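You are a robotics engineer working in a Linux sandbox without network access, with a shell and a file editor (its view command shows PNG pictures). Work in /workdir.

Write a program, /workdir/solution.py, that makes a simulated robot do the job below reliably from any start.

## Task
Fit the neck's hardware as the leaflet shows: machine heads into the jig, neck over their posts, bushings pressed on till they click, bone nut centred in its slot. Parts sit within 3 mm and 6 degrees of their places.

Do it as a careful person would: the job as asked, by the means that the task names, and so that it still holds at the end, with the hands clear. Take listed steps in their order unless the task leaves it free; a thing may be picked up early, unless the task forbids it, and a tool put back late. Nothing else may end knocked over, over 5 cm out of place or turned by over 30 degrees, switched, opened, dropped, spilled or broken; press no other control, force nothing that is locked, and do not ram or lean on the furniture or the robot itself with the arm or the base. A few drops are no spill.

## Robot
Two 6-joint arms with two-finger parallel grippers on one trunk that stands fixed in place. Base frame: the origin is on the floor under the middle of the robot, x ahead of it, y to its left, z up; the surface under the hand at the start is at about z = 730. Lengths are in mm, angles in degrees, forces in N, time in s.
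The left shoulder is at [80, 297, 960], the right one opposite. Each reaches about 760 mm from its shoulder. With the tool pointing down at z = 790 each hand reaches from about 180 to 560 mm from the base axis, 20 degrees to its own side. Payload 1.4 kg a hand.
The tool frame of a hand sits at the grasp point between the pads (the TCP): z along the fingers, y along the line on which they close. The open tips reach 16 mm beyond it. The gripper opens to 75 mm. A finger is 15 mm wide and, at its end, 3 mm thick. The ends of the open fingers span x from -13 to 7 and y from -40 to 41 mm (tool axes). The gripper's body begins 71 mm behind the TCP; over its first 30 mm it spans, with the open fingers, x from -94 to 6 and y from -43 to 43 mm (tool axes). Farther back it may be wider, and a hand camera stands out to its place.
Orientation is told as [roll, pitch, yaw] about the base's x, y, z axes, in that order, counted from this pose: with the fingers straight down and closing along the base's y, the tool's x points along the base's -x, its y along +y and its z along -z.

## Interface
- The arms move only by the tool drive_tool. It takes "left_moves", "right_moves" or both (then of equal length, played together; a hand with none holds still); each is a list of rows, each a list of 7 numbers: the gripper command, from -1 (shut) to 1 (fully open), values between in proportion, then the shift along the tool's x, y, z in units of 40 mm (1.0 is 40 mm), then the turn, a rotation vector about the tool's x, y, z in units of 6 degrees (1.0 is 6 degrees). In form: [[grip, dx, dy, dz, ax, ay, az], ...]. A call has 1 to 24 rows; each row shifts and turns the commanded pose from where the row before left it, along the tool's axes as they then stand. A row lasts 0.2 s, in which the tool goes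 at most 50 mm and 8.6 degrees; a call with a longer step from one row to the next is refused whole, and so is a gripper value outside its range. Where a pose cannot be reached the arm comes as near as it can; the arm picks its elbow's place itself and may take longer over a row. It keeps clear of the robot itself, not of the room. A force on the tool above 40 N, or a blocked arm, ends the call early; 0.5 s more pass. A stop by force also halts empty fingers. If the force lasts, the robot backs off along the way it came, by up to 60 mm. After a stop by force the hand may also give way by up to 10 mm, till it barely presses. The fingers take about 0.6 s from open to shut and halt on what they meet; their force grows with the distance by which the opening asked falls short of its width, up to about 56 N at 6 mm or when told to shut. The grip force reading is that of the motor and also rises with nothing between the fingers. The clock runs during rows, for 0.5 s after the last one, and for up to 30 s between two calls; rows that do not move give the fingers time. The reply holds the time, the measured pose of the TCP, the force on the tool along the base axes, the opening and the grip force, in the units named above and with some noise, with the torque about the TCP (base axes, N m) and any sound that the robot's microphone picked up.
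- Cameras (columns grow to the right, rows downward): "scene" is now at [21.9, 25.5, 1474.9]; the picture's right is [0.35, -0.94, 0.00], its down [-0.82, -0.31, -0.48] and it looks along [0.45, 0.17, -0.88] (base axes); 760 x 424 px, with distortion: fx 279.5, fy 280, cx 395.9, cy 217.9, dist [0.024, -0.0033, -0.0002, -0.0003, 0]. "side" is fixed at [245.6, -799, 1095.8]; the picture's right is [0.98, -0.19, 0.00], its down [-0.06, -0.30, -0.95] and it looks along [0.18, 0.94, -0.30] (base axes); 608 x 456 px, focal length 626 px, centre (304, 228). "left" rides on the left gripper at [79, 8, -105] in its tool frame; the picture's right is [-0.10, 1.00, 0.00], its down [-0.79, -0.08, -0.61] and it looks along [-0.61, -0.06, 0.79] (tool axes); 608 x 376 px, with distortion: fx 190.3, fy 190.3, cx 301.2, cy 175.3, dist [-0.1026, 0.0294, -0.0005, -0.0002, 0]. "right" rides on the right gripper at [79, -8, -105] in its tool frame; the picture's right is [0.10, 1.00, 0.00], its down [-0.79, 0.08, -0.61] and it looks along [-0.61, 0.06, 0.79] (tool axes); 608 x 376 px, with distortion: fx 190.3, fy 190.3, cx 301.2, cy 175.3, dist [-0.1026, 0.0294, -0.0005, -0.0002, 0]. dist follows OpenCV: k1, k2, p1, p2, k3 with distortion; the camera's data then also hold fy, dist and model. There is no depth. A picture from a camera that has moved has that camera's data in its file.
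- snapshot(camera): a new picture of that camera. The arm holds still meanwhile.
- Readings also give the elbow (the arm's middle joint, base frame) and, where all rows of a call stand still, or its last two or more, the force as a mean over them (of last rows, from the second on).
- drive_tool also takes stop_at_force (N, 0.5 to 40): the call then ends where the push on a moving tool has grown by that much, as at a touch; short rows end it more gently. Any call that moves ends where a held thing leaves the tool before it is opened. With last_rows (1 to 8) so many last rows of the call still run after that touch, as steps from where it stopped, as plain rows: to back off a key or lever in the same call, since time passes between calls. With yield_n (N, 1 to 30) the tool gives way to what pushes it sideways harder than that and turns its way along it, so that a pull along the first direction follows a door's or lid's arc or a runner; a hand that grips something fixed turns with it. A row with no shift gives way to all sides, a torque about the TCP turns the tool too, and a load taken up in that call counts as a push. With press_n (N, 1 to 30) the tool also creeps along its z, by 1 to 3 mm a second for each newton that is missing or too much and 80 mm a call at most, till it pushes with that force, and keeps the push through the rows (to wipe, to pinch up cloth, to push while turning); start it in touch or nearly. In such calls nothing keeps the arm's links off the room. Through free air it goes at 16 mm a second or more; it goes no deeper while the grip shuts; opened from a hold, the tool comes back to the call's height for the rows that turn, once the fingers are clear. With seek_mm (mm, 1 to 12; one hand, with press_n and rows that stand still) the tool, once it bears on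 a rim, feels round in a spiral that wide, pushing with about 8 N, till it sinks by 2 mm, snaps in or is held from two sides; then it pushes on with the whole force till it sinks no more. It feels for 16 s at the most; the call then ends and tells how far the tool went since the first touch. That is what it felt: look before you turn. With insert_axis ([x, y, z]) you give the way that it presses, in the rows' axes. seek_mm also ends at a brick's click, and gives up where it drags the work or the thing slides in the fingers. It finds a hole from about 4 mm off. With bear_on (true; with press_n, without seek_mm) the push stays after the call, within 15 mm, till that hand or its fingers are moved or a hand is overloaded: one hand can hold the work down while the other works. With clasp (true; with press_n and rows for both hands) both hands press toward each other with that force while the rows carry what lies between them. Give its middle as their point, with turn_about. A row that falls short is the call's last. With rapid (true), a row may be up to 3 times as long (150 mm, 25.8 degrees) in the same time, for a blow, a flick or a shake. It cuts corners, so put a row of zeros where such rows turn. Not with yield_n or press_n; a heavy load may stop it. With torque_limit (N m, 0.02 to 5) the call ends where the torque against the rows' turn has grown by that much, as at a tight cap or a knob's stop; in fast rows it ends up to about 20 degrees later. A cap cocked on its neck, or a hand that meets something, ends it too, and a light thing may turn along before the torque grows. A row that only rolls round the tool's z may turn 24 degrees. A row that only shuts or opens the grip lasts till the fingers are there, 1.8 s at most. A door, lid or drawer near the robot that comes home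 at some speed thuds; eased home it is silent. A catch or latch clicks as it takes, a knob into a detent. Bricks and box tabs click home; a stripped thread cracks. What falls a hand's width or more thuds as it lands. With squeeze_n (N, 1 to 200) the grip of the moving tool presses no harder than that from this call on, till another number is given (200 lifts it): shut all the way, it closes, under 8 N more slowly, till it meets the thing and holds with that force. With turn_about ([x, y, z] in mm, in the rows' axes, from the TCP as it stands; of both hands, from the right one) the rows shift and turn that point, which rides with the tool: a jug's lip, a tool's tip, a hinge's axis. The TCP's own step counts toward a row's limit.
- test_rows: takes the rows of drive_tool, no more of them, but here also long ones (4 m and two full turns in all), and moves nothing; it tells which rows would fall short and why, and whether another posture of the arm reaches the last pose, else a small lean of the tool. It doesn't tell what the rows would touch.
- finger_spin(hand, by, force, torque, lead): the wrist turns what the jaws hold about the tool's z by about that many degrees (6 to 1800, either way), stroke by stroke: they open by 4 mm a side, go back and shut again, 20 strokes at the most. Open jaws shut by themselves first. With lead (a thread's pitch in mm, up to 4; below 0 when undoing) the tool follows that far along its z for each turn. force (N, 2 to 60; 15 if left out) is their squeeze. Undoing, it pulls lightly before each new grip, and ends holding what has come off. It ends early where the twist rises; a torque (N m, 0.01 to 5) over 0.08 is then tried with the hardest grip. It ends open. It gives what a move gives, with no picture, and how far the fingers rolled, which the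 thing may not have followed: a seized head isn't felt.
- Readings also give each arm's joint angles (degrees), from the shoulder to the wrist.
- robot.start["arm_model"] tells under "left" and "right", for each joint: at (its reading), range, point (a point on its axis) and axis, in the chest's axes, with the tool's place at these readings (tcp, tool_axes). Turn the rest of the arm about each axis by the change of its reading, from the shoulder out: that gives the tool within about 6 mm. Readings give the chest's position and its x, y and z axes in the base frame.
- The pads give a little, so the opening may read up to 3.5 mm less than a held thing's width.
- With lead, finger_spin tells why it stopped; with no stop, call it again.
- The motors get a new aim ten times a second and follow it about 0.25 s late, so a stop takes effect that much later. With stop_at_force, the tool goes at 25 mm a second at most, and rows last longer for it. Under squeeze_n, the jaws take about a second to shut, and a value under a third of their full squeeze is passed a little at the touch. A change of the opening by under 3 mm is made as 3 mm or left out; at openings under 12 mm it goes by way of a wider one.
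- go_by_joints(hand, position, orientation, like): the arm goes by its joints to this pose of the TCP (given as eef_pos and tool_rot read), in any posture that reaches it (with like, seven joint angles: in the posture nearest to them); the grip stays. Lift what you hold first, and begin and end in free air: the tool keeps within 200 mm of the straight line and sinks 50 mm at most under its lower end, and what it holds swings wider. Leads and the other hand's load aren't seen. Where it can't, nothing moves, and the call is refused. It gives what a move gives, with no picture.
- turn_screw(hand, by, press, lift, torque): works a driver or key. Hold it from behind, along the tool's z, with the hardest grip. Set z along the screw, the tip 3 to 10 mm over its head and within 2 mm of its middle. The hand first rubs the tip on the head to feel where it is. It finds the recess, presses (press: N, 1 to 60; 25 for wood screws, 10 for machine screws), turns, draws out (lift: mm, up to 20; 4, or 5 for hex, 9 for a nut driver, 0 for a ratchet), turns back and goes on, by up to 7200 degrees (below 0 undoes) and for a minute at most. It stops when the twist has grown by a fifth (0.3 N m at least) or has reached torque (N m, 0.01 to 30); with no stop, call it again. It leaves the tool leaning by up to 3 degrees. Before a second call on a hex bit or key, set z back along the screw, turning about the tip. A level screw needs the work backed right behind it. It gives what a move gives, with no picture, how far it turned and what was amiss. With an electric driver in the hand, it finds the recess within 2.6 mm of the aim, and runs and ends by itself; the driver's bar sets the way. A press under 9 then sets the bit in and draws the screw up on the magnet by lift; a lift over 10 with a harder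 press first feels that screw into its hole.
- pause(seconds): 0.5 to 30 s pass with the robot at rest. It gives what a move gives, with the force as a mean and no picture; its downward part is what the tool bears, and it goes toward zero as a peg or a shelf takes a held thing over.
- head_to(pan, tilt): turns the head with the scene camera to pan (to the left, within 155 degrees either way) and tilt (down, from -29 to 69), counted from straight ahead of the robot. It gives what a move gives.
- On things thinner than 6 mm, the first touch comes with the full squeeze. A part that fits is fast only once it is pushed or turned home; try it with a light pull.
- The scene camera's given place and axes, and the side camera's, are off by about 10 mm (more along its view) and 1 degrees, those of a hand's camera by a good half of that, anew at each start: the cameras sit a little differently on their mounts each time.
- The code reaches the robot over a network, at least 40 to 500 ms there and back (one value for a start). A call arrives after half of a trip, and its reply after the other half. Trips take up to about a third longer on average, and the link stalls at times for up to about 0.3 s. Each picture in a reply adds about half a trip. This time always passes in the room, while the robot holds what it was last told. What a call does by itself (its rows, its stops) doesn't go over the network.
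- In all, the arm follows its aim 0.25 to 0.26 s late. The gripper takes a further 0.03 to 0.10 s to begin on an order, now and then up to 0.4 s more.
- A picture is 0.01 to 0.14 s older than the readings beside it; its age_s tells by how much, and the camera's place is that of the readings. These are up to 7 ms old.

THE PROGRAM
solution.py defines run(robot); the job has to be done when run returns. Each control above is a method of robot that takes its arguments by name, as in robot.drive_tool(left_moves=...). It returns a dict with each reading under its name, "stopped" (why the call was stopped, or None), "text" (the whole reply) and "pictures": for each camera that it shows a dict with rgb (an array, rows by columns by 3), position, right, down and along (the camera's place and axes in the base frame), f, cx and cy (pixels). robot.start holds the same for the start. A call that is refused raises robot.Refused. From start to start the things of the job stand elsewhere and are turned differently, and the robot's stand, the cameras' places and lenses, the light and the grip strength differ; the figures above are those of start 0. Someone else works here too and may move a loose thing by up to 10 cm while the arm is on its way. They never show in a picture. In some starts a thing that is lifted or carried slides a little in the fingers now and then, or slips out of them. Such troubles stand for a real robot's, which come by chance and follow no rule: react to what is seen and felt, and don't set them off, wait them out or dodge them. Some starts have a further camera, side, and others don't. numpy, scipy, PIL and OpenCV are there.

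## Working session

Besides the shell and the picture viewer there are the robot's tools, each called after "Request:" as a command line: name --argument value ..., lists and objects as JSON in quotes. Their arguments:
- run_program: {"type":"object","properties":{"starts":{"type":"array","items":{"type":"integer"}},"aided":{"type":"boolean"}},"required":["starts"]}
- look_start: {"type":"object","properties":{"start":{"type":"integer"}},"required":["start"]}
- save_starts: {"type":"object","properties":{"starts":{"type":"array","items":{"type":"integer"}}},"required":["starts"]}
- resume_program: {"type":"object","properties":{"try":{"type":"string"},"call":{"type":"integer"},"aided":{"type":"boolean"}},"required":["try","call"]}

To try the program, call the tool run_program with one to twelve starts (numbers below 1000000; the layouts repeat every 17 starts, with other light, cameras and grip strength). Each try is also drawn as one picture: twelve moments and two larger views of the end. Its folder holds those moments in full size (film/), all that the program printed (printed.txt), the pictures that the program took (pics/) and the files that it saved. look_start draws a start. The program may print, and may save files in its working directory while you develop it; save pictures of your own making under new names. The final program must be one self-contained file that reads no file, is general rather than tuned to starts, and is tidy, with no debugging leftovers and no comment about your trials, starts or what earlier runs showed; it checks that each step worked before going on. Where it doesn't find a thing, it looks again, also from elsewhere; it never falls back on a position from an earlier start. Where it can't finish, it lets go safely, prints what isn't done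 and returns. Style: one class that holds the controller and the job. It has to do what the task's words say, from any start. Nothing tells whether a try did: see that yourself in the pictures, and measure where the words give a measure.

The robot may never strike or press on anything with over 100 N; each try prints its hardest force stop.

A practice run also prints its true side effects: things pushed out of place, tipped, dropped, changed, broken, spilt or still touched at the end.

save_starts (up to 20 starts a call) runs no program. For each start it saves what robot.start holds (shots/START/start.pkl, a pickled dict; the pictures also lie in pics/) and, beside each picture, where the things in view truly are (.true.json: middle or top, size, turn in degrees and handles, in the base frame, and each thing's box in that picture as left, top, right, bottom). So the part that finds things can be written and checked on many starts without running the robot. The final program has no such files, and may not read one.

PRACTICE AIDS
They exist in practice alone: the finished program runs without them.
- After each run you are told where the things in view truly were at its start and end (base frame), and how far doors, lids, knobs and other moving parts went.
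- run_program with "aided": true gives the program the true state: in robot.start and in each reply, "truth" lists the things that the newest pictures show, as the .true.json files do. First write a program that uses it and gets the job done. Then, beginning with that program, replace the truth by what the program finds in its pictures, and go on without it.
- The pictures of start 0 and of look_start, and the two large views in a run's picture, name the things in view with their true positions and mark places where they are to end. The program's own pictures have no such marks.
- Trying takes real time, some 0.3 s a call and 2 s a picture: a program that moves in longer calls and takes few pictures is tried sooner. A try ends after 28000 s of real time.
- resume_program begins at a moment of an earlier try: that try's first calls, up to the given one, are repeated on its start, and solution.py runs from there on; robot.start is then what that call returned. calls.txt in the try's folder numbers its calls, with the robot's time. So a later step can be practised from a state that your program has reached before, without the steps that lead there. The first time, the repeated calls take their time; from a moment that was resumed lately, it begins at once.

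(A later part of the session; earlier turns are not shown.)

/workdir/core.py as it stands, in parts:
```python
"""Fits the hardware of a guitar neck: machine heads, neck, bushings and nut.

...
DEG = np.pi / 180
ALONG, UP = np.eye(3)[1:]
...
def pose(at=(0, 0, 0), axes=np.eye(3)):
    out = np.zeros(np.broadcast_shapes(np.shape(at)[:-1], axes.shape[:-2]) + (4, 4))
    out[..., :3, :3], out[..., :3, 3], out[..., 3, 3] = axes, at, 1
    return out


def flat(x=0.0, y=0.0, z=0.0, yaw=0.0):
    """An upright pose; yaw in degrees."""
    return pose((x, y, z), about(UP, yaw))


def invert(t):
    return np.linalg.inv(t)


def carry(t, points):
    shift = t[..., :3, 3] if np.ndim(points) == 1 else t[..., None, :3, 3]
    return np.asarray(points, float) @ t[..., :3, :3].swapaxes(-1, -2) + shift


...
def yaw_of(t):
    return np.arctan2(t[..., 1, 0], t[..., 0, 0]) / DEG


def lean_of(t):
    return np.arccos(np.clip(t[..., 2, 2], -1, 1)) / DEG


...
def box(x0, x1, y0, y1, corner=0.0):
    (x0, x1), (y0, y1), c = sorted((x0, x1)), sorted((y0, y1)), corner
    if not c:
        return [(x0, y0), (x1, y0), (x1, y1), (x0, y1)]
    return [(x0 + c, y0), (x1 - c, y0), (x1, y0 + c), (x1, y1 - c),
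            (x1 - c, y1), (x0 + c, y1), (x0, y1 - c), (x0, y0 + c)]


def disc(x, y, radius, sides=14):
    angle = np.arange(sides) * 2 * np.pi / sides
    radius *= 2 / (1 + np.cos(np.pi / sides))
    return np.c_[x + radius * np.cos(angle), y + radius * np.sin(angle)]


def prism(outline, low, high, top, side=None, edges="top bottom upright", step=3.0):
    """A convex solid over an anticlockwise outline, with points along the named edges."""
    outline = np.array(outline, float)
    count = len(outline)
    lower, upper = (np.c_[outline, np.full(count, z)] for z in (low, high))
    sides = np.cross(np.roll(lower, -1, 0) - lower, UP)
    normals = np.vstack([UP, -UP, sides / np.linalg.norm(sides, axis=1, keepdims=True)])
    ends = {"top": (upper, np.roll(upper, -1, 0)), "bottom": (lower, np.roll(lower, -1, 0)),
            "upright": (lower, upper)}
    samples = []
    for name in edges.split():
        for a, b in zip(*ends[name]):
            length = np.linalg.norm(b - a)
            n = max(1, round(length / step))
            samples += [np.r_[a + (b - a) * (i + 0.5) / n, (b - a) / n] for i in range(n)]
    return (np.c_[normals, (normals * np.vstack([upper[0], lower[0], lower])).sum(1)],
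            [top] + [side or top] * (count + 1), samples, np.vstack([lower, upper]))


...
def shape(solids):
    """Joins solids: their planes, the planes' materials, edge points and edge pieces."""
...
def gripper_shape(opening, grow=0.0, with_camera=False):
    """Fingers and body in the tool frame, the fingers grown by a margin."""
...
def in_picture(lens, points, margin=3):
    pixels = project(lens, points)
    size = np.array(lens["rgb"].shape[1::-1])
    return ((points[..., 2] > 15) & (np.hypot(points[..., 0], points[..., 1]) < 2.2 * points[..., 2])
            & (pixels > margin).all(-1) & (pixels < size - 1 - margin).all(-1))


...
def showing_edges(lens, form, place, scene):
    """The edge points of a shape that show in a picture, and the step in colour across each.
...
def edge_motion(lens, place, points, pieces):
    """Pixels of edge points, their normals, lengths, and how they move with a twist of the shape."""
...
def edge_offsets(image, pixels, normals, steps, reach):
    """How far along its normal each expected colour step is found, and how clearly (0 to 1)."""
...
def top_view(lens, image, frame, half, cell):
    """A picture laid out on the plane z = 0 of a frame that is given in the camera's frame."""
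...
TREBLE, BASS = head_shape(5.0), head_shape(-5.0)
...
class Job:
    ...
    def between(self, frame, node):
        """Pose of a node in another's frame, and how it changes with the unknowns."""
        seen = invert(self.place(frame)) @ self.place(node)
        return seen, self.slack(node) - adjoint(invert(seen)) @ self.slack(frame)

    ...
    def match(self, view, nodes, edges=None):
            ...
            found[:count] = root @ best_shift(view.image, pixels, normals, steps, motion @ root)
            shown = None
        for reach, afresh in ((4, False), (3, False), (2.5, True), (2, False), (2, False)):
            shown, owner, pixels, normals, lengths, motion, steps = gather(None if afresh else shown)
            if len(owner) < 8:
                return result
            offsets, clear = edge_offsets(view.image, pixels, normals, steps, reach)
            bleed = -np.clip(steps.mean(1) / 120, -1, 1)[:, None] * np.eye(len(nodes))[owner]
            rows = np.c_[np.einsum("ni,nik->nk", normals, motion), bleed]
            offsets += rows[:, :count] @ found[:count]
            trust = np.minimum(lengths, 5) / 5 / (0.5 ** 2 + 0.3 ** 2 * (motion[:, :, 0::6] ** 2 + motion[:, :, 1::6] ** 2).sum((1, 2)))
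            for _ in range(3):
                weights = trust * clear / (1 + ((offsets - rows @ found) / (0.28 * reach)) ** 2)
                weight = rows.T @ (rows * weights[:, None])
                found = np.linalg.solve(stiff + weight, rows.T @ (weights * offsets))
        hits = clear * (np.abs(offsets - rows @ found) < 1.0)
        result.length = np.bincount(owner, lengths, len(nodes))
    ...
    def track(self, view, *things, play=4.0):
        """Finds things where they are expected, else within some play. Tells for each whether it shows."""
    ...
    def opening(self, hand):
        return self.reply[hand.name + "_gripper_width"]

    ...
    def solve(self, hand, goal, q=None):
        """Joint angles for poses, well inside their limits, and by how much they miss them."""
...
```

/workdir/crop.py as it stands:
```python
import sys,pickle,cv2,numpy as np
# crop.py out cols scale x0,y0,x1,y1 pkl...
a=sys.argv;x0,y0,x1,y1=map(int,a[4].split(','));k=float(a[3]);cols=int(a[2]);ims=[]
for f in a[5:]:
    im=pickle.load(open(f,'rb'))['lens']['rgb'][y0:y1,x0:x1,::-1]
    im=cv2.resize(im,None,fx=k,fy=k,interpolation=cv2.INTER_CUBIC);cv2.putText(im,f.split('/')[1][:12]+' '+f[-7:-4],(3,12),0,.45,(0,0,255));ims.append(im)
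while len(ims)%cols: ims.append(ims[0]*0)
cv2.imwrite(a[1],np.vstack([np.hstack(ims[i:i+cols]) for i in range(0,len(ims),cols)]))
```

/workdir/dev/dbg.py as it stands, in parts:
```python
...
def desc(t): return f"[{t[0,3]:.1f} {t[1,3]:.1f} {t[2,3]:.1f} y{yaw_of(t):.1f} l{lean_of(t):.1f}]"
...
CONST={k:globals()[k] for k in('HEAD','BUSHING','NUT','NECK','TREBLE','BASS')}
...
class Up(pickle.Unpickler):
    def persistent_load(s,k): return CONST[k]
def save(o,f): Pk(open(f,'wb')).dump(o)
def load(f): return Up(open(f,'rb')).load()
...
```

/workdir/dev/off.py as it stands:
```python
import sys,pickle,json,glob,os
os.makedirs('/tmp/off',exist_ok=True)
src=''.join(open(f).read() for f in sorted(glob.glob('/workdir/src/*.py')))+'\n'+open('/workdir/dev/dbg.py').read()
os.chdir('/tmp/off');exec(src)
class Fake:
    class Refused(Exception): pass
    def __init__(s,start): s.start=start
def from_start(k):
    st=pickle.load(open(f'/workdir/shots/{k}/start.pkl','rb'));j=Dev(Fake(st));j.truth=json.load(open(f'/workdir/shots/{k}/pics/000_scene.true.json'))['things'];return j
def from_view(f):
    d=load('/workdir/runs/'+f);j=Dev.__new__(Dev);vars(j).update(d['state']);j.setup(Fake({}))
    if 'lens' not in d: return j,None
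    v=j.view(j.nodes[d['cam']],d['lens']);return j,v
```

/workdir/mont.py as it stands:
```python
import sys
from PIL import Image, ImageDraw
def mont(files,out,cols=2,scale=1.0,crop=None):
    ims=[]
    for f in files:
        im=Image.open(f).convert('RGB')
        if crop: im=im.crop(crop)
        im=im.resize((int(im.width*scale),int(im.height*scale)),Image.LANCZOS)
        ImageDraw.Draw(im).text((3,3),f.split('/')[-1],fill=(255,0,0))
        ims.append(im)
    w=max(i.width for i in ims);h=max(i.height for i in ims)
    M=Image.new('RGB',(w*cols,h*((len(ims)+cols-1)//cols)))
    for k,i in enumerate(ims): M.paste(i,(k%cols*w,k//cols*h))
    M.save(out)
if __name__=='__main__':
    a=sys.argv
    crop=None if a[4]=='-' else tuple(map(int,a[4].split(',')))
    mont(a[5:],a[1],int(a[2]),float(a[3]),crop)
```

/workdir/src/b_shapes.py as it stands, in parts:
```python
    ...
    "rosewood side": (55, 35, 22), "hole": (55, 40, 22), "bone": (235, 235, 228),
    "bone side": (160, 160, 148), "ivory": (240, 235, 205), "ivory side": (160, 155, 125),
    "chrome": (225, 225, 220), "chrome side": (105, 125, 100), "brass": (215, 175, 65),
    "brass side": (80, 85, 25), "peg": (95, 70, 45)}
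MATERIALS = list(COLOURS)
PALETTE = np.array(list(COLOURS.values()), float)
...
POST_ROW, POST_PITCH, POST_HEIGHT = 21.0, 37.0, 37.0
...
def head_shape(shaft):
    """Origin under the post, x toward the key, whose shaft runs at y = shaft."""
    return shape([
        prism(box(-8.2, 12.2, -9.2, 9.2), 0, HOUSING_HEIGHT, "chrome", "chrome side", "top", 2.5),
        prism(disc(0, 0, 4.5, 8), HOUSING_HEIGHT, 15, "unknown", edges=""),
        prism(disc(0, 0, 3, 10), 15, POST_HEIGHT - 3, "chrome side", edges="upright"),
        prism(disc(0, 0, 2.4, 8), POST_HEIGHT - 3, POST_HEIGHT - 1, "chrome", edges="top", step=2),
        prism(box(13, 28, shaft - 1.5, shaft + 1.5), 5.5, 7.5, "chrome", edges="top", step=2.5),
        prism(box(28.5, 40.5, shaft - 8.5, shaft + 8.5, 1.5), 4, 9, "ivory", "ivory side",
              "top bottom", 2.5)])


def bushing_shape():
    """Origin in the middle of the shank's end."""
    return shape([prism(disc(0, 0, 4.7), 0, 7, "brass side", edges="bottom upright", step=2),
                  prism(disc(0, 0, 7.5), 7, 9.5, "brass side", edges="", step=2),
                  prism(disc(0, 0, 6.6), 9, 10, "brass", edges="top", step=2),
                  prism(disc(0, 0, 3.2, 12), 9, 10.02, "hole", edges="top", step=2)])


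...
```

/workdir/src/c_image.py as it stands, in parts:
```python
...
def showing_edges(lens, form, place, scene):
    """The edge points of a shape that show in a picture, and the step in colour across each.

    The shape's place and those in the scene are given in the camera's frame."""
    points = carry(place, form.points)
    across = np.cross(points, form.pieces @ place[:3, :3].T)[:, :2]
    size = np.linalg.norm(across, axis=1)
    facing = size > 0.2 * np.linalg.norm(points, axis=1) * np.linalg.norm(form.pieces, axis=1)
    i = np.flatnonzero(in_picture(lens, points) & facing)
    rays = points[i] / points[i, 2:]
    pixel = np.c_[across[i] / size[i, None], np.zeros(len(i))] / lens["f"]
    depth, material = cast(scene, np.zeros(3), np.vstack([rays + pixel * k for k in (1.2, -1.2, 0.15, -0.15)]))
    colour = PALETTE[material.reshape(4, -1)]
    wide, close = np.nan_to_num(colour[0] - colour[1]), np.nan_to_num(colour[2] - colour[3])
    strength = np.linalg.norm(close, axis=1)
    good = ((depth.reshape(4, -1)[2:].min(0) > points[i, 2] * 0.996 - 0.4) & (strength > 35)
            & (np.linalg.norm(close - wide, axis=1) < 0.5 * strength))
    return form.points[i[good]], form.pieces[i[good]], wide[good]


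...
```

View /workdir/v/a.png

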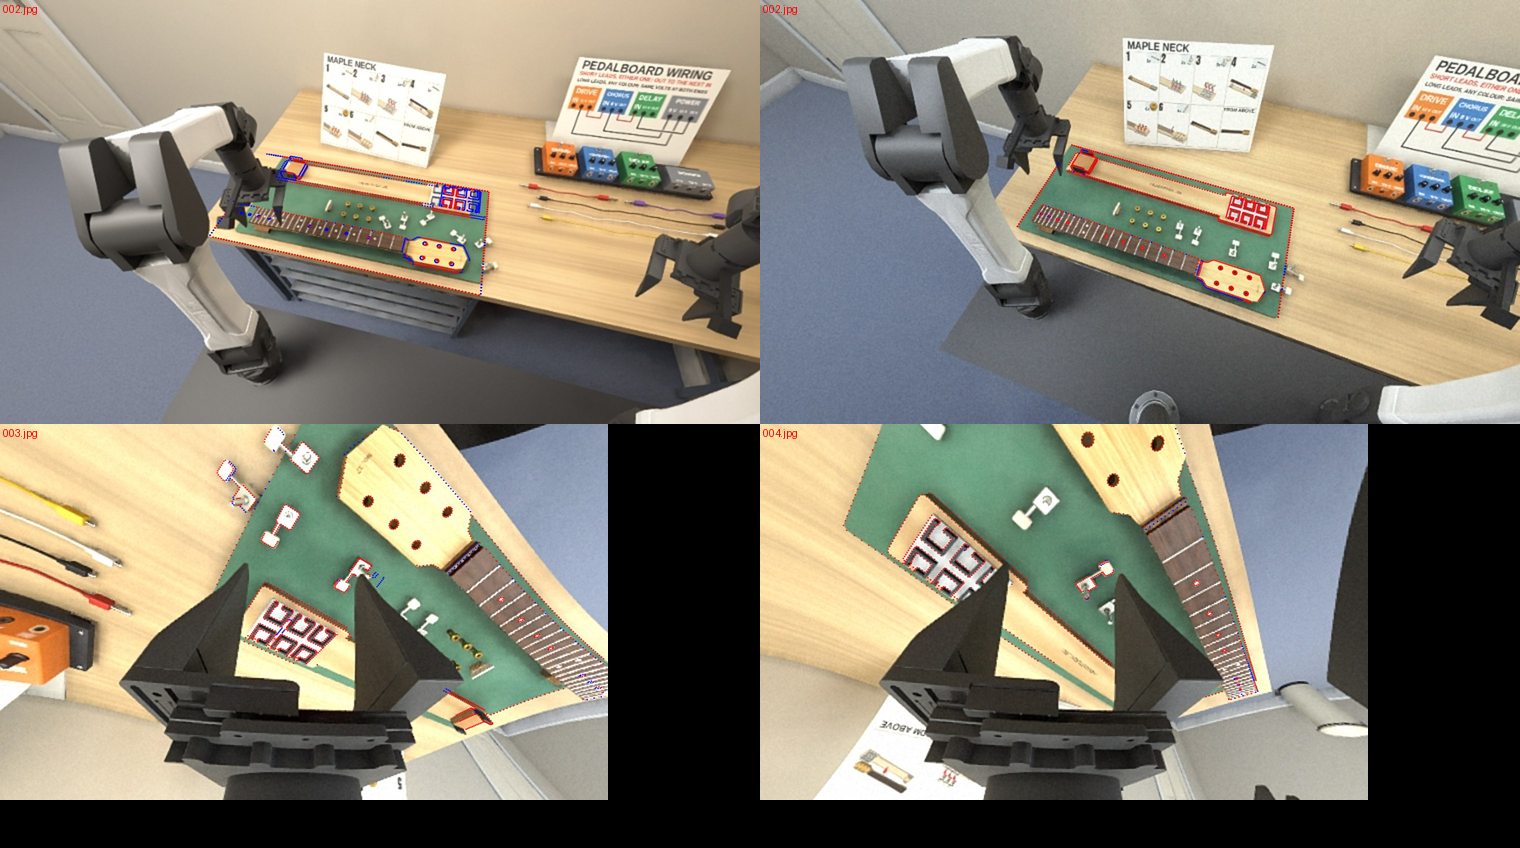

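View /workdir/v/b.png

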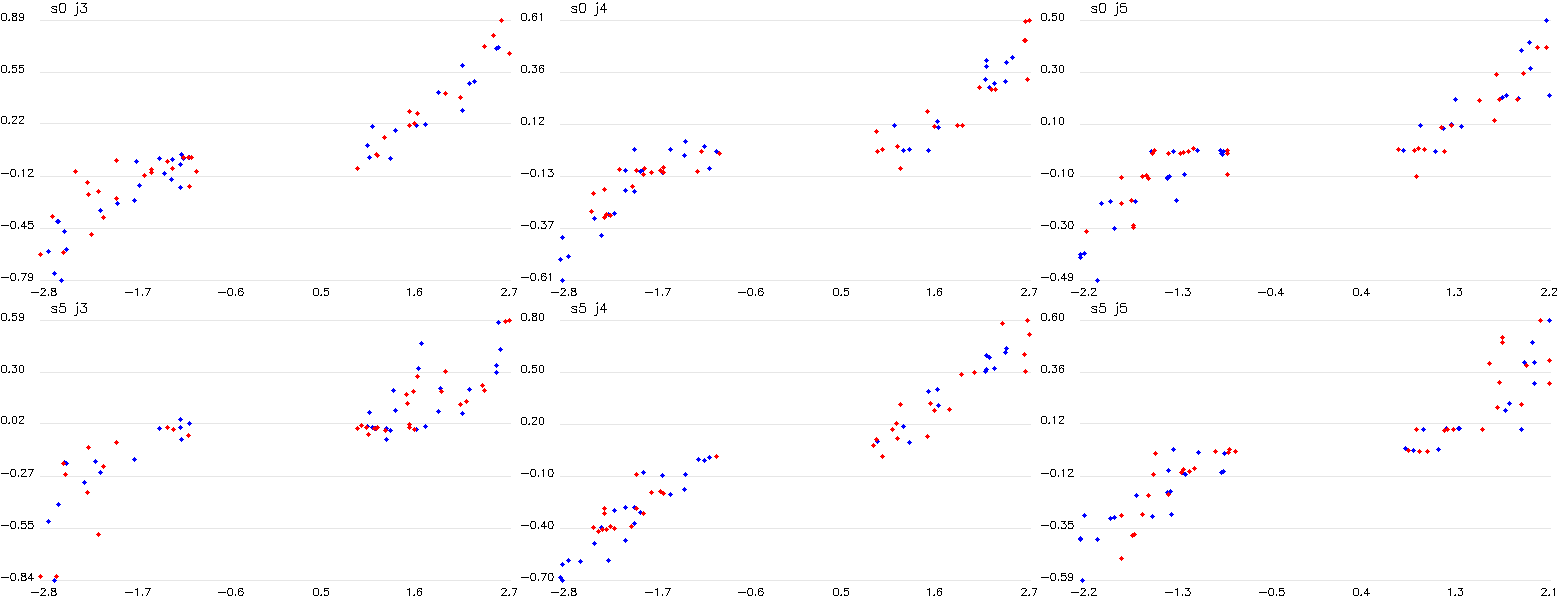

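```bash
cd /workdir && python - <<'E'
s=open('crop.py').read()
s=s.replace("pickle.load(open(f,'rb'))","U(open(f,'rb')).load()").replace("a=sys.argv","class U(pickle.Unpickler):\n    def persistent_load(s,k): return k\na=sys.argv",1)
open('crop.py','w').write(s)
E
python crop.py v/a.png 4 3.2 245,60,365,190 runs/019_start5/im/{039,040,042,044,046,008,009,011}.pkl && python mont.py v/b.png 4 1.6 490,120,730,380 runs/019_start5/im/{039,040,042,044,046,008,009,011}.jpg && python -c "
from PIL import Image
a=Image.open('v/a.png');b=Image.open('v/b.png');m=Image.new('RGB',(a.width,a.height*2));m.paste(a,(0,0));m.paste(b,(0,a.height));m.save('v/c.png')"
```

```text
(no output)
```

View /workdir/v/c.png

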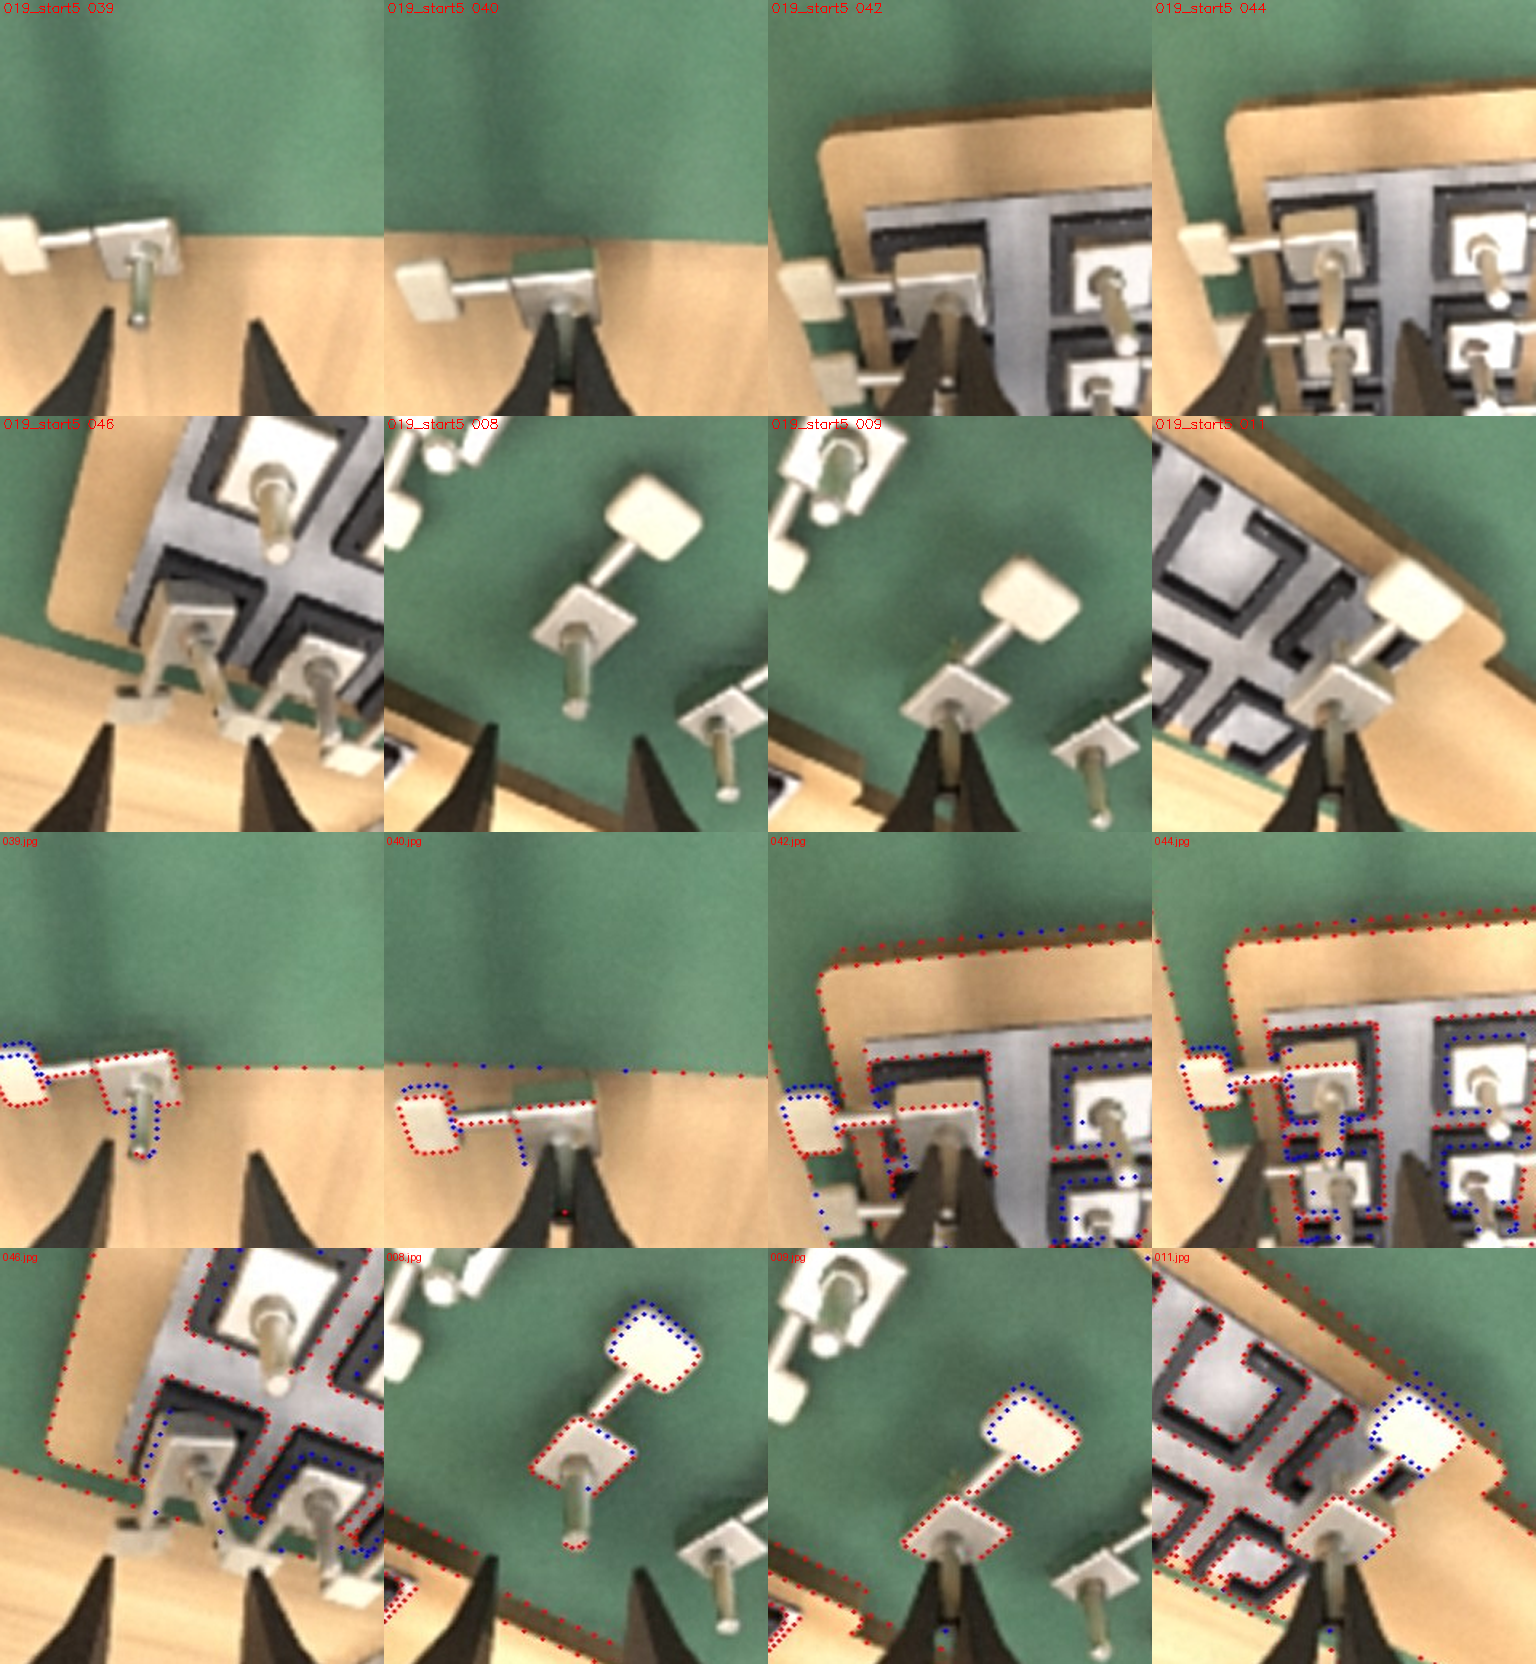

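```bash
cd /workdir && python - <<'E'
s=open('src/c_image.py').read()
s=s.replace('''    colour = PALETTE[material.reshape(4, -1)]
''','''    material = material.reshape(4, -1)
    colour = PALETTE[material]
''').replace('''            & (np.linalg.norm(close - wide, axis=1) < 0.5 * strength))
''','''            & (np.linalg.norm(close - wide, axis=1) < 0.5 * strength)
            & ((material != MATERIALS.index("mirror")).all(0) | (material == MATERIALS.index("chrome")).any(0)))
''')
open('src/c_image.py','w').write(s)
s=open('src/b_shapes.py').read()
s=s.replace('"chrome side"','"mirror"')
open('src/b_shapes.py','w').write(s)
E
cat > dev/collect.py <<'E'
# gathers views with fitted camera poses (board frame) and the parts lying about
exec(open('/workdir/dev/off.py').read())
out=[]
for f in sys.argv[2:]:
    j,v=from_view(f[5:])
    if v.camera.name=='scene' or not j.jig.found: continue
    j.jig.form=CONST['JF']
    if not j.track(v,j.board,j.jig,j.neck).any(): continue
    sc=[(t.name,t.number,t.form is TREBLE,j.between(j.board,t)[0],t.parent.name if t.parent else None) for t in j.things]
    out.append(dict(f=f,lens=v.lens,eye=j.between(j.board,v.camera)[0],things=sc,hands=[(j.between(j.board,h)[0],j.opening(h)) for h in j.hands],truth=j.truth))
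pickle.dump(out,open('/workdir/'+sys.argv[1],'wb'));print(len(out))
E
python dev/collect.py hv.pkl $(ls runs/019_start5/im/0[0-3]?.pkl) runs/018_start{0,16}/im/00[345].pkl
```

```text
43
```

```bash
cd /workdir && cat > dev/fithead.py <<'E'
exec(open('/workdir/dev/off.py').read())
V=pickle.load(open('/workdir/hv.pkl','rb'))
names='hx0 hx1 hy hz sy sw sz kx0 kx1 ky kz kt kc tr tz pr'.split()
p=np.array([-8.2,12.2,9.2,11,5,1.5,6.5,28.5,40.5,8.5,6.5,1.5,1.5,2.4,36,3.])
sig=np.array([1,1,1,.5,.5,1,1,1,1,1,1,1,1,1,1,1.])
def form(p,s):
    hx0,hx1,hy,hz,sy,sw,sz,kx0,kx1,ky,kz,kt,kc,tr,tz,pr=p;y=s*sy
    return shape([prism(box(hx0,hx1,-hy,hy),0,hz,'chrome','mirror','top',2.5),
      prism(disc(0,0,4.5,8),hz,15,'unknown',edges=''),prism(disc(0,0,pr,10),15,34,'mirror',edges='upright'),
      prism(disc(0,0,tr,8),tz-1.5,tz,'chrome',edges='top',step=2),
      prism(box(13,28,y-sw,y+sw),sz-.5,sz+.5,'chrome',edges='top',step=2.5),
      prism(box(kx0,kx1,y-ky,y+ky,kc),kz-kt/2,kz+kt/2,'ivory',edges='top bottom',step=2.5)])
G={};I=[]
for v in V:
    v['im']=cv2.GaussianBlur(v['lens']['rgb'].astype('f4'),(0,0),.6)
    for name,num,tr,pl,par in v['things']:
        if name!='machine head' or par not in('board','jig') or lean_of(pl)>1: continue
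        c=carry(invert(v['eye'])@pl,[10,0,10])
        if not in_picture(v['lens'],c,20) or np.linalg.norm(c)>230: continue
        k=(v['f'].split('/')[1],num,par)
        if k not in G: G[k]=flat(*pl[:2,3],15 if par=='jig' else 0,yaw_of(pl))
        I.append([v,k,tr,np.zeros(3)])
keys=list(G);print(len(keys),len(I))
for it in range(8):
    n=len(p)+3*len(keys)+3*len(I);A=np.zeros((n,n));b=np.zeros(n);res=[];st={}
    F={s:form(p,s) for s in(1,-1)};D={s:np.array([(form(p+e*1e-4,s).points-F[s].points)/1e-4 for e in np.eye(len(p))]) for s in(1,-1)}
    for i,(v,k,tr,sh) in enumerate(I):
        s=1 if tr else -1;back=invert(v['eye']);pl=back@G[k]@pose(sh)
        sc=[({'board':CONST['OF'],'jig':CONST['JF'],'neck':CONST['KF']}.get(nm_) or F[1 if t else -1],back@q) for nm_,num,t,q,par in v['things'] if num!=k[1] and nm_ in('board','jig','neck','machine head')]+[(gripper_shape(o,1.),back@h) for h,o in v['hands']]+[(F[s],pl)]
        pts,pc,steps=showing_edges(v['lens'],F[s],pl,sc)
        if len(pts)<10: continue
        idx=[np.abs(F[s].points-q).sum(1).argmin() for q in pts]
        px,nr,ln,mo=edge_motion(v['lens'],pl,pts,pc);off,cl=edge_offsets(v['im'],px,nr,steps,3 if it<3 else 2)
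        m=np.einsum('ni,nik->nk',nr,mo);R=np.zeros((len(pts),n));R[:,:len(p)]=np.einsum('nk,pnk->np',m[:,:3],D[s][:,idx])
        g=len(p)+3*keys.index(k);R[:,g:g+3]=m[:,[0,1,5]];g=len(p)+3*len(keys)+3*i;R[:,g:g+3]=m[:,:3]
        w=cl*np.minimum(ln,5)/5/.5**2/(1+(off/.6)**2);A+=R.T@(R*w[:,None]);b+=R.T@(w*off)
        part=np.select([pts[:,2]>30,pts[:,2]>14,pts[:,0]>28,pts[:,0]>12.9],['tip','post','key','shaft'],'housing')
        for a,o,c,l in zip(part,off,cl,ln): st.setdefault(a+k[2][:1],[]).append((l,l*c*(abs(o)<1),l*c*(abs(o)<1)*o*o))
    pr=np.r_[sig,np.tile([3,3,.1],len(keys)),np.full(3*len(I),.3)]**-2.;cur=np.r_[np.zeros(len(p)+3*len(keys)),np.concatenate([x[3] for x in I])]
    x=np.linalg.solve(A+np.diag(pr),b-pr*cur);p=p+x[:len(p)];p[11]=max(p[11],.3)
    for g,k in enumerate(keys): d=x[len(p)+3*g:][:3];G[k]=G[k]@flat(d[0],d[1],0,d[2]/DEG)
    for i,e in enumerate(I): e[3]=e[3]+x[len(p)+3*len(keys)+3*i:][:3]
    print(dict(zip(names,p.round(2).tolist())))
print({k:(np.sum(v,0)[0].round(),(np.sum(v,0)[1]/np.sum(v,0)[0]).round(2),np.sqrt(np.sum(v,0)[2]/np.sum(v,0)[1]).round(2)) for k,v in st.items()})
print(np.sqrt(np.diag(np.linalg.inv(A+np.diag(pr))))[:len(p)])
for k in keys:
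    if k[2]=='jig': print(k,desc(G[k]))
print(np.std([e[3] for e in I],0),np.mean([e[3] for e in I],0))
E
time python dev/fithead.py | sed 's/np.float[0-9]*//g'
```

```text
12 88
{'hx0': -8.34, 'hx1': 12.02, 'hy': 9.17, 'hz': 10.09, 'sy': 5.01, 'sw': 1.45, 'sz': 7.68, 'kx0': 27.62, 'kx1': 40.52, 'ky': 9.04, 'kz': 7.39, 'kt': 1.58, 'kc': 2.0, 'tr': 2.25, 'tz': 36.48, 'pr': 2.89}
{'hx0': -8.29, 'hx1': 12.05, 'hy': 9.18, 'hz': 9.89, 'sy': 4.97, 'sw': 1.43, 'sz': 7.78, 'kx0': 27.31, 'kx1': 40.7, 'ky': 9.27, 'kz': 7.57, 'kt': 1.11, 'kc': 2.04, 'tr': 2.2, 'tz': 36.67, 'pr': 2.85}
{'hx0': -8.26, 'hx1': 12.06, 'hy': 9.18, 'hz': 9.85, 'sy': 4.95, 'sw': 1.43, 'sz': 7.82, 'kx0': 27.25, 'kx1': 40.76, 'ky': 9.32, 'kz': 7.68, 'kt': 0.87, 'kc': 1.98, 'tr': 2.19, 'tz': 36.75, 'pr': 2.83}
{'hx0': -8.23, 'hx1': 12.07, 'hy': 9.18, 'hz': 9.84, 'sy': 4.93, 'sw': 1.43, 'sz': 7.83, 'kx0': 27.24, 'kx1': 40.79, 'ky': 9.34, 'kz': 7.73, 'kt': 0.75, 'kc': 1.94, 'tr': 2.17, 'tz': 36.82, 'pr': 2.83}
{'hx0': -8.22, 'hx1': 12.08, 'hy': 9.18, 'hz': 9.83, 'sy': 4.93, 'sw': 1.42, 'sz': 7.83, 'kx0': 27.25, 'kx1': 40.8, 'ky': 9.35, 'kz': 7.74, 'kt': 0.72, 'kc': 1.92, 'tr': 2.16, 'tz': 36.85, 'pr': 2.83}
{'hx0': -8.21, 'hx1': 12.08, 'hy': 9.18, 'hz': 9.82, 'sy': 4.93, 'sw': 1.43, 'sz': 7.83, 'kx0': 27.25, 'kx1': 40.81, 'ky': 9.35, 'kz': 7.75, 'kt': 0.71, 'kc': 1.92, 'tr': 2.16, 'tz': 36.86, 'pr': 2.83}
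{'hx0': -8.21, 'hx1': 12.08, 'hy': 9.18, 'hz': 9.82, 'sy': 4.93, 'sw': 1.43, 'sz': 7.82, 'kx0': 27.25, 'kx1': 40.82, 'ky': 9.35, 'kz': 7.75, 'kt': 0.7, 'kc': 1.92, 'tr': 2.15, 'tz': 36.88, 'pr': 2.83}
{'hx0': -8.2, 'hx1': 12.08, 'hy': 9.18, 'hz': 9.82, 'sy': 4.93, 'sw': 1.43, 'sz': 7.82, 'kx0': 27.25, 'kx1': 40.82, 'ky': 9.35, 'kz': 7.76, 'kt': 0.69, 'kc': 1.92, 'tr': 2.15, 'tz': 36.89, 'pr': 2.83}
{'housingb': ((3114.0), (0.99), (0.34)), 'postb': ((192.0), (0.89), (0.3)), 'tipb': ((413.0), (0.98), (0.3)), 'shaftb': ((1427.0), (0.98), (0.28)), 'keyb': ((2570.0), (0.99), (0.24)), 'housingj': ((3266.0), (0.91), (0.33)), 'postj': ((111.0), (0.5), (0.48)), 'tipj': ((403.0), (0.76), (0.38)), 'shaftj': ((1673.0), (0.98), (0.32)), 'keyj': ((2586.0), (0.97), (0.31))}
[0.05 0.04 0.02 0.08 0.04 0.03 0.1  0.04 0.05 0.02 0.08 0.08 0.04 0.06 0.12 0.04]
('019_start5', 11, 'jig') [75.3 -205.9 15.0 y-180.0 l0.0]
('019_start5', 14, 'jig') [74.8 -242.9 15.0 y-178.8 l0.0]
('019_start5', 13, 'jig') [75.3 -280.0 15.0 y-178.9 l0.0]
('019_start5', 12, 'jig') [116.8 -206.3 15.0 y0.2 l0.0]
('019_start5', 9, 'jig') [117.3 -243.6 15.0 y-0.9 l0.0]
[0.12 0.09 0.11] [-0.  0.  0.]
real	0m10.249s
user	0m18.437s
sys	0m0.708s
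```

```bash
cd /workdir && python - <<'E'
s=open('src/b_shapes.py').read()
a=s.index('''        prism(box(-8.2, 12.2''');b=s.index('def bushing_shape')
s=s[:a]+'''        prism(box(-8.2, 12.1, -9.2, 9.2), 0, 9.8, "chrome", "mirror", "top", 2.5),
        prism(disc(0, 0, 4.5, 8), 9.8, 15, "unknown", edges=""),
        prism(disc(0, 0, 2.85, 10), 15, POST_HEIGHT - 3, "mirror", edges="upright"),
        prism(disc(0, 0, 2.15, 8), POST_HEIGHT - 1.6, POST_HEIGHT - 0.1, "chrome", edges="top", step=2),
        prism(box(13, 27.5, shaft - 1.45, shaft + 1.45), 7.3, 8.3, "chrome", edges="top", step=2.5),
        prism(box(27.2, 40.8, shaft - 9.35, shaft + 9.35, 1.9), 7.4, 8.1, "ivory", edges="top bottom", step=2.5)])


'''+s[b:]
s=s.replace(''', "ivory side": (160, 155, 125),''',',')
open('src/b_shapes.py','w').write(s)
E
python mont.py v/a.png 2 0.75 0,0,1216,560 runs/019_start5/im/{003,005,038,041}.jpg
```

```text
(no output)
```

View /workdir/v/a.png

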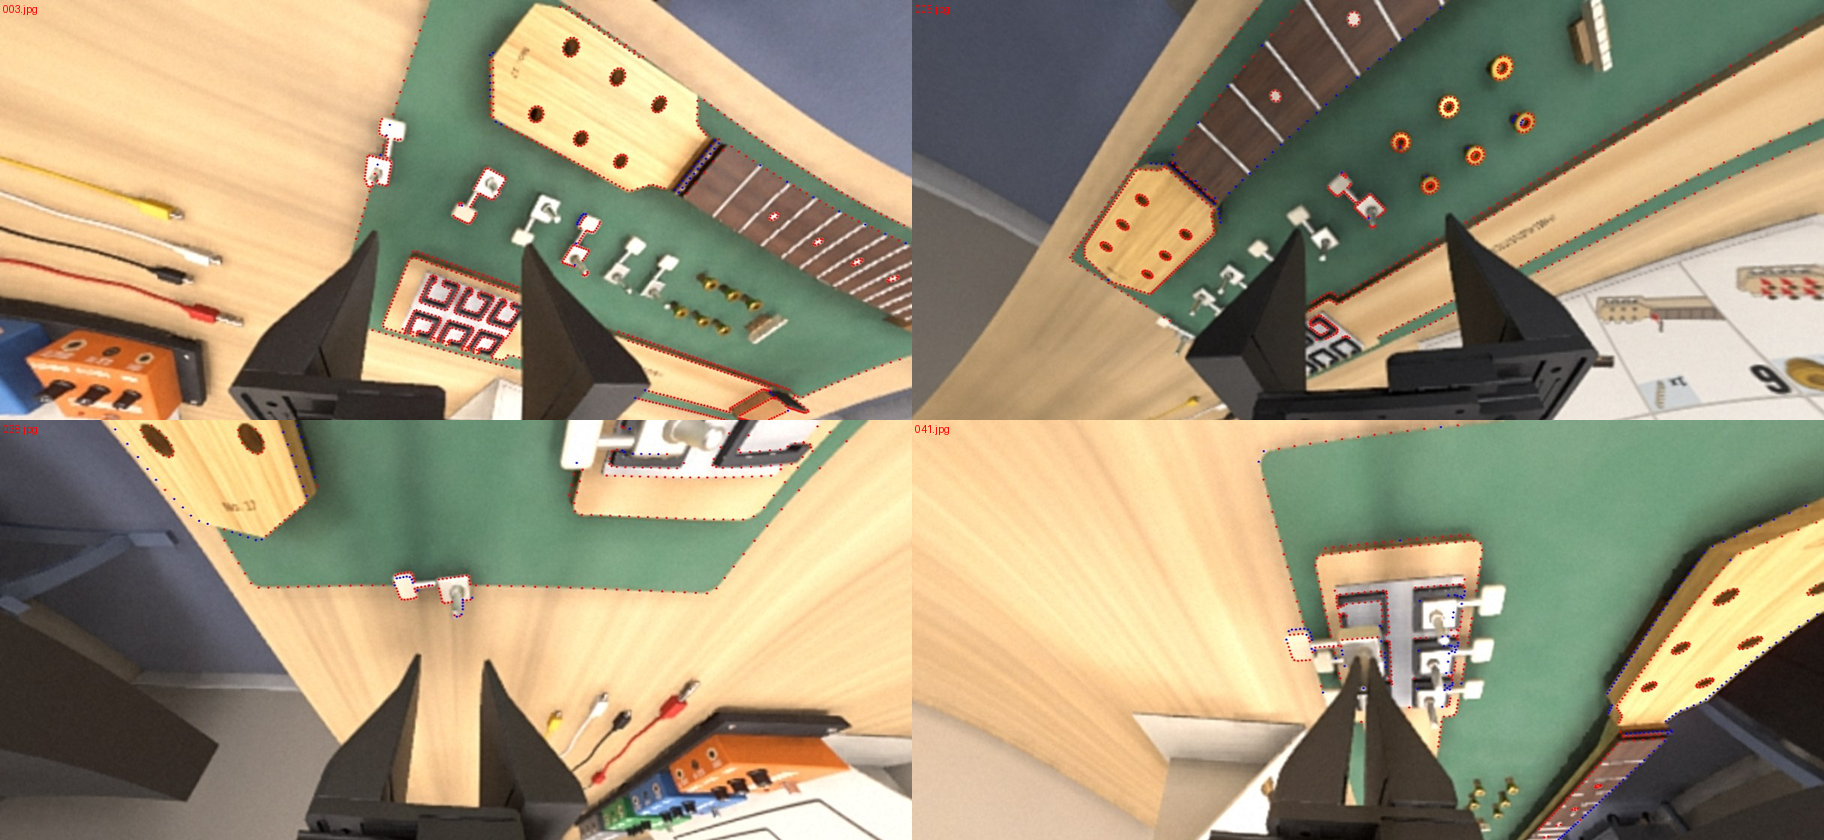

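```bash
cd /workdir && cat > dev/edgestat.py <<'E'
exec(open('/workdir/dev/off.py').read())
V=pickle.load(open('/workdir/'+sys.argv[1],'rb'));which=sys.argv[2]
FF={'board':CONST['OF'],'jig':CONST['JF'],'neck':CONST['KF'],'bushing':CONST['BF'],'nut':CONST['NF']}
F=FF[which];st={}
for v in V:
    im=cv2.GaussianBlur(v['lens']['rgb'].astype('f4'),(0,0),.6);back=invert(v['eye'])
    sc=[(FF.get(n) or (TREBLE if t else BASS),back@q) for n,num,t,q,par in v['things']]+[(gripper_shape(o,1.),back@h) for h,o in v['hands']]
    for n,num,t,q,par in v['things']:
        if n!=which: continue
        pl=back@q;pts,pc,steps=showing_edges(v['lens'],F,pl,sc)
        if len(pts)<5: continue
        px,nr,ln,mo=edge_motion(v['lens'],pl,pts,pc);off,cl=edge_offsets(im,px,nr,steps,2.5);m=np.einsum('ni,nik->nk',nr,mo)
        dist=np.linalg.norm(carry(pl,pts),axis=1)
        for a,b,o,c,l,mm,s_,d in zip(pts,pc,off,cl,ln,m,steps,dist):
            if d>300: continue
            u=b/np.linalg.norm(b);out=np.cross(u,UP)
            key=(round(a[2],1) if abs(u[2])<.5 else -1,)+((tuple(out[:2].round(1)+0),round(float(out@a))) if which in('neck','jig','nut') else (round(np.hypot(*a[:2])),))+(int(round(np.linalg.norm(s_),-1)),)
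            st.setdefault(key,[]).append((l,c,o,mm[:3]@out,mm[2]))
for k in sorted(st):
    a=np.array(st[k]);L=a[:,0].sum()
    if L<float(sys.argv[3]): continue
    w=a[:,0]*a[:,1];R=a[:,3:];x=np.linalg.solve(R.T@(R*w[:,None])+np.eye(2)*5,R.T@(w*a[:,2]))
    print(str(k).replace('np.float64',''),'len %.0f clear %.2f hit %.2f'%(L,w.sum()/L,(w*(abs(a[:,2])<1)).sum()/L),'out,up',x.round(2))
E
python dev/edgestat.py hv.pkl neck 250 | awk '{ if ($(NF-3)+0<2) print }' | cut -c1-120; python crop.py v/a.png 2 6 420,70,540,160 runs/019_start5/im/003.pkl runs/019_start5/im/004.pkl
```

```text
((14.0), ((-1.0), (0.0)), 36, 170) len 500 clear 0.70 hit 0.36 out,up [ 0.88 -1.82]
((14.0), ((-0.7), (0.7)), 67, 170) len 302 clear 1.00 hit 1.00 out,up [0.1  0.04]
((14.0), ((0.5), (-0.9)), 71, 170) len 372 clear 0.94 hit 0.93 out,up [ 0.12 -0.05]
((14.0), ((0.7), (0.7)), 67, 170) len 358 clear 1.00 hit 1.00 out,up [0.05 0.03]
((14.0), ((1.0), (0.0)), 36, 170) len 1800 clear 0.99 hit 0.75 out,up [ 0.23 -1.04]
((23.5), ((0.0), (-1.0)), -85, 40) len 1213 clear 0.22 hit 0.08 out,up [ 0.   -2.36]
((23.5), ((0.0), (1.0)), 89, 80) len 462 clear 0.83 hit 0.71 out,up [-0.98  1.18]
((23.5), ((0.0), (1.0)), 89, 170) len 733 clear 0.17 hit 0.05 out,up [ 0.5  -2.76]
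((25.0), ((-1.0), (0.0)), 20, 60) len 2189 clear 0.71 hit 0.65 out,up [ 0.14 -0.3 ]
((25.0), ((0.0), (-1.0)), -95, 80) len 1275 clear 1.00 hit 1.00 out,up [-0.03 -0.26]
((25.0), ((1.0), (0.0)), 20, 60) len 1714 clear 0.51 hit 0.46 out,up [ 0.09 -0.55]
```

```bash
cd /workdir && python dev/edgestat.py hv.pkl neck 60 | cut -c1-120; python - <<'E'
import pickle,numpy as np,cv2,sys
exec(open('/workdir/dev/off.py').read())
V=pickle.load(open('/workdir/hv.pkl','rb'));ims=[]
for v in V:
    N=[q for n,_,_,q,_ in v['things'] if n=='neck'][0];pl=invert(v['eye'])@N
    c=carry(pl,[0,90,20]);e=carry(invert(pl),[0,0,0])
    if in_picture(v['lens'],c,40) and np.linalg.norm(c)<260:
        t=top_view(v['lens'],v['lens']['rgb'],pl@flat(0,85,22),(42,30),.25).astype('u1');cv2.putText(t,str(e.round()),(2,12),0,.45,(255,0,0));ims.append(t)
ims=ims[:12]
while len(ims)%4: ims.append(ims[0]*0)
cv2.imwrite('/workdir/v/a.png',np.vstack([np.hstack(ims[i:i+4]) for i in range(0,len(ims),4)])[...,::-1])
E
```

```text
((0.0), ((0.5), (-0.9)), 71, 80) len 92 clear 0.55 hit 0.49 out,up [0.39 0.  ]
((0.0), ((1.0), (0.0)), 36, 80) len 188 clear 0.25 hit 0.20 out,up [ 0.01 -0.26]
((14.0), ((-1.0), (0.0)), 36, 40) len 212 clear 0.33 hit 0.00 out,up [-1.01 -0.34]
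((14.0), ((-1.0), (0.0)), 36, 170) len 500 clear 0.70 hit 0.36 out,up [ 0.88 -1.82]
((14.0), ((-1.0), (0.2)), 36, 170) len 168 clear 1.00 hit 1.00 out,up [ 0.11 -0.15]
((14.0), ((-0.9), (-0.3)), 50, 40) len 91 clear 0.27 hit 0.09 out,up [ 0.46 -0.5 ]
((14.0), ((-0.7), (0.7)), 67, 170) len 302 clear 1.00 hit 1.00 out,up [0.1  0.04]
((14.0), ((-0.4), (-0.9)), 74, 40) len 60 clear 0.26 hit 0.18 out,up [0.42 0.05]
((14.0), ((-0.4), (-0.9)), 74, 170) len 96 clear 0.53 hit 0.23 out,up [-0.65 -0.75]
((14.0), ((0.0), (-1.0)), -32, 240) len 105 clear 1.00 hit 1.00 out,up [-0.21 -0.14]
((14.0), ((0.0), (-1.0)), 5, 240) len 74 clear 1.00 hit 1.00 out,up [-0.16 -0.17]
((14.0), ((0.0), (1.0)), 5, 240) len 86 clear 1.00 hit 1.00 out,up [-0.05 -0.01]
((14.0), ((0.0), (1.0)), 42, 240) len 108 clear 1.00 hit 1.00 out,up [-0.07 -0.09]
((14.0), ((0.5), (-0.9)), 71, 160) len 99 clear 0.95 hit 0.89 out,up [0.06 0.04]
((14.0), ((0.5), (-0.9)), 71, 170) len 372 clear 0.94 hit 0.93 out,up [ 0.12 -0.05]
((14.0), ((0.7), (0.7)), 67, 170) len 358 clear 1.00 hit 1.00 out,up [0.05 0.03]
((14.0), ((1.0), (0.0)), 36, 160) len 175 clear 1.00 hit 0.43 out,up [0.61 1.46]
((14.0), ((1.0), (0.0)), 36, 170) len 1800 clear 0.99 hit 0.75 out,up [ 0.23 -1.04]
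((14.0), ((1.0), (0.2)), 36, 170) len 197 clear 1.00 hit 1.00 out,up [0.02 0.14]
((19.9), ((0.0), (1.0)), 89, 250) len 86 clear 0.83 hit 0.83 out,up [ 0.06 -0.03]
((23.5), ((0.0), (-1.0)), -85, 40) len 1213 clear 0.22 hit 0.08 out,up [ 0.   -2.36]
((23.5), ((0.0), (-1.0)), -85, 170) len 87 clear 1.00 hit 0.87 out,up [-0.59 -0.44]
((23.5), ((0.0), (1.0)), 89, 80) len 462 clear 0.83 hit 0.71 out,up [-0.98  1.18]
((23.5), ((0.0), (1.0)), 89, 170) len 733 clear 0.17 hit 0.05 out,up [ 0.5  -2.76]
((25.0), ((-1.0), (0.0)), 20, 60) len 2189 clear 0.71 hit 0.65 out,up [ 0.14 -0.3 ]
((25.0), ((-1.0), (0.0)), 20, 170) len 69 clear 0.93 hit 0.93 out,up [ 0.03 -0.02]
((25.0), ((-0.9), (0.4)), 73, 260) len 61 clear 1.00 hit 1.00 out,up [-0.04  0.18]
((25.0), ((-0.4), (-0.9)), -221, 260) len 62 clear 1.00 hit 1.00 out,up [0.24 0.  ]
((25.0), ((-0.4), (-0.9)), -165, 260) len 93 clear 1.00 hit 1.00 out,up [ 0.04 -0.14]
((25.0), ((-0.4), (0.9)), 171, 260) len 92 clear 1.00 hit 1.00 out,up [-0.04  0.28]
((25.0), ((0.0), (-1.0)), -95, 80) len 1275 clear 1.00 hit 1.00 out,up [-0.03 -0.26]
((25.0), ((0.0), (-1.0)), -95, 170) len 89 clear 0.16 hit 0.11 out,up [-0.64 -0.45]
((25.0), ((0.4), (-0.9)), -165, 260) len 91 clear 1.00 hit 1.00 out,up [ 0.09 -0.03]
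((25.0), ((0.4), (0.9)), 171, 260) len 88 clear 1.00 hit 1.00 out,up [-0.06  0.31]
((25.0), ((1.0), (0.0)), 20, 60) len 1714 clear 0.51 hit 0.46 out,up [ 0.09 -0.55]
```

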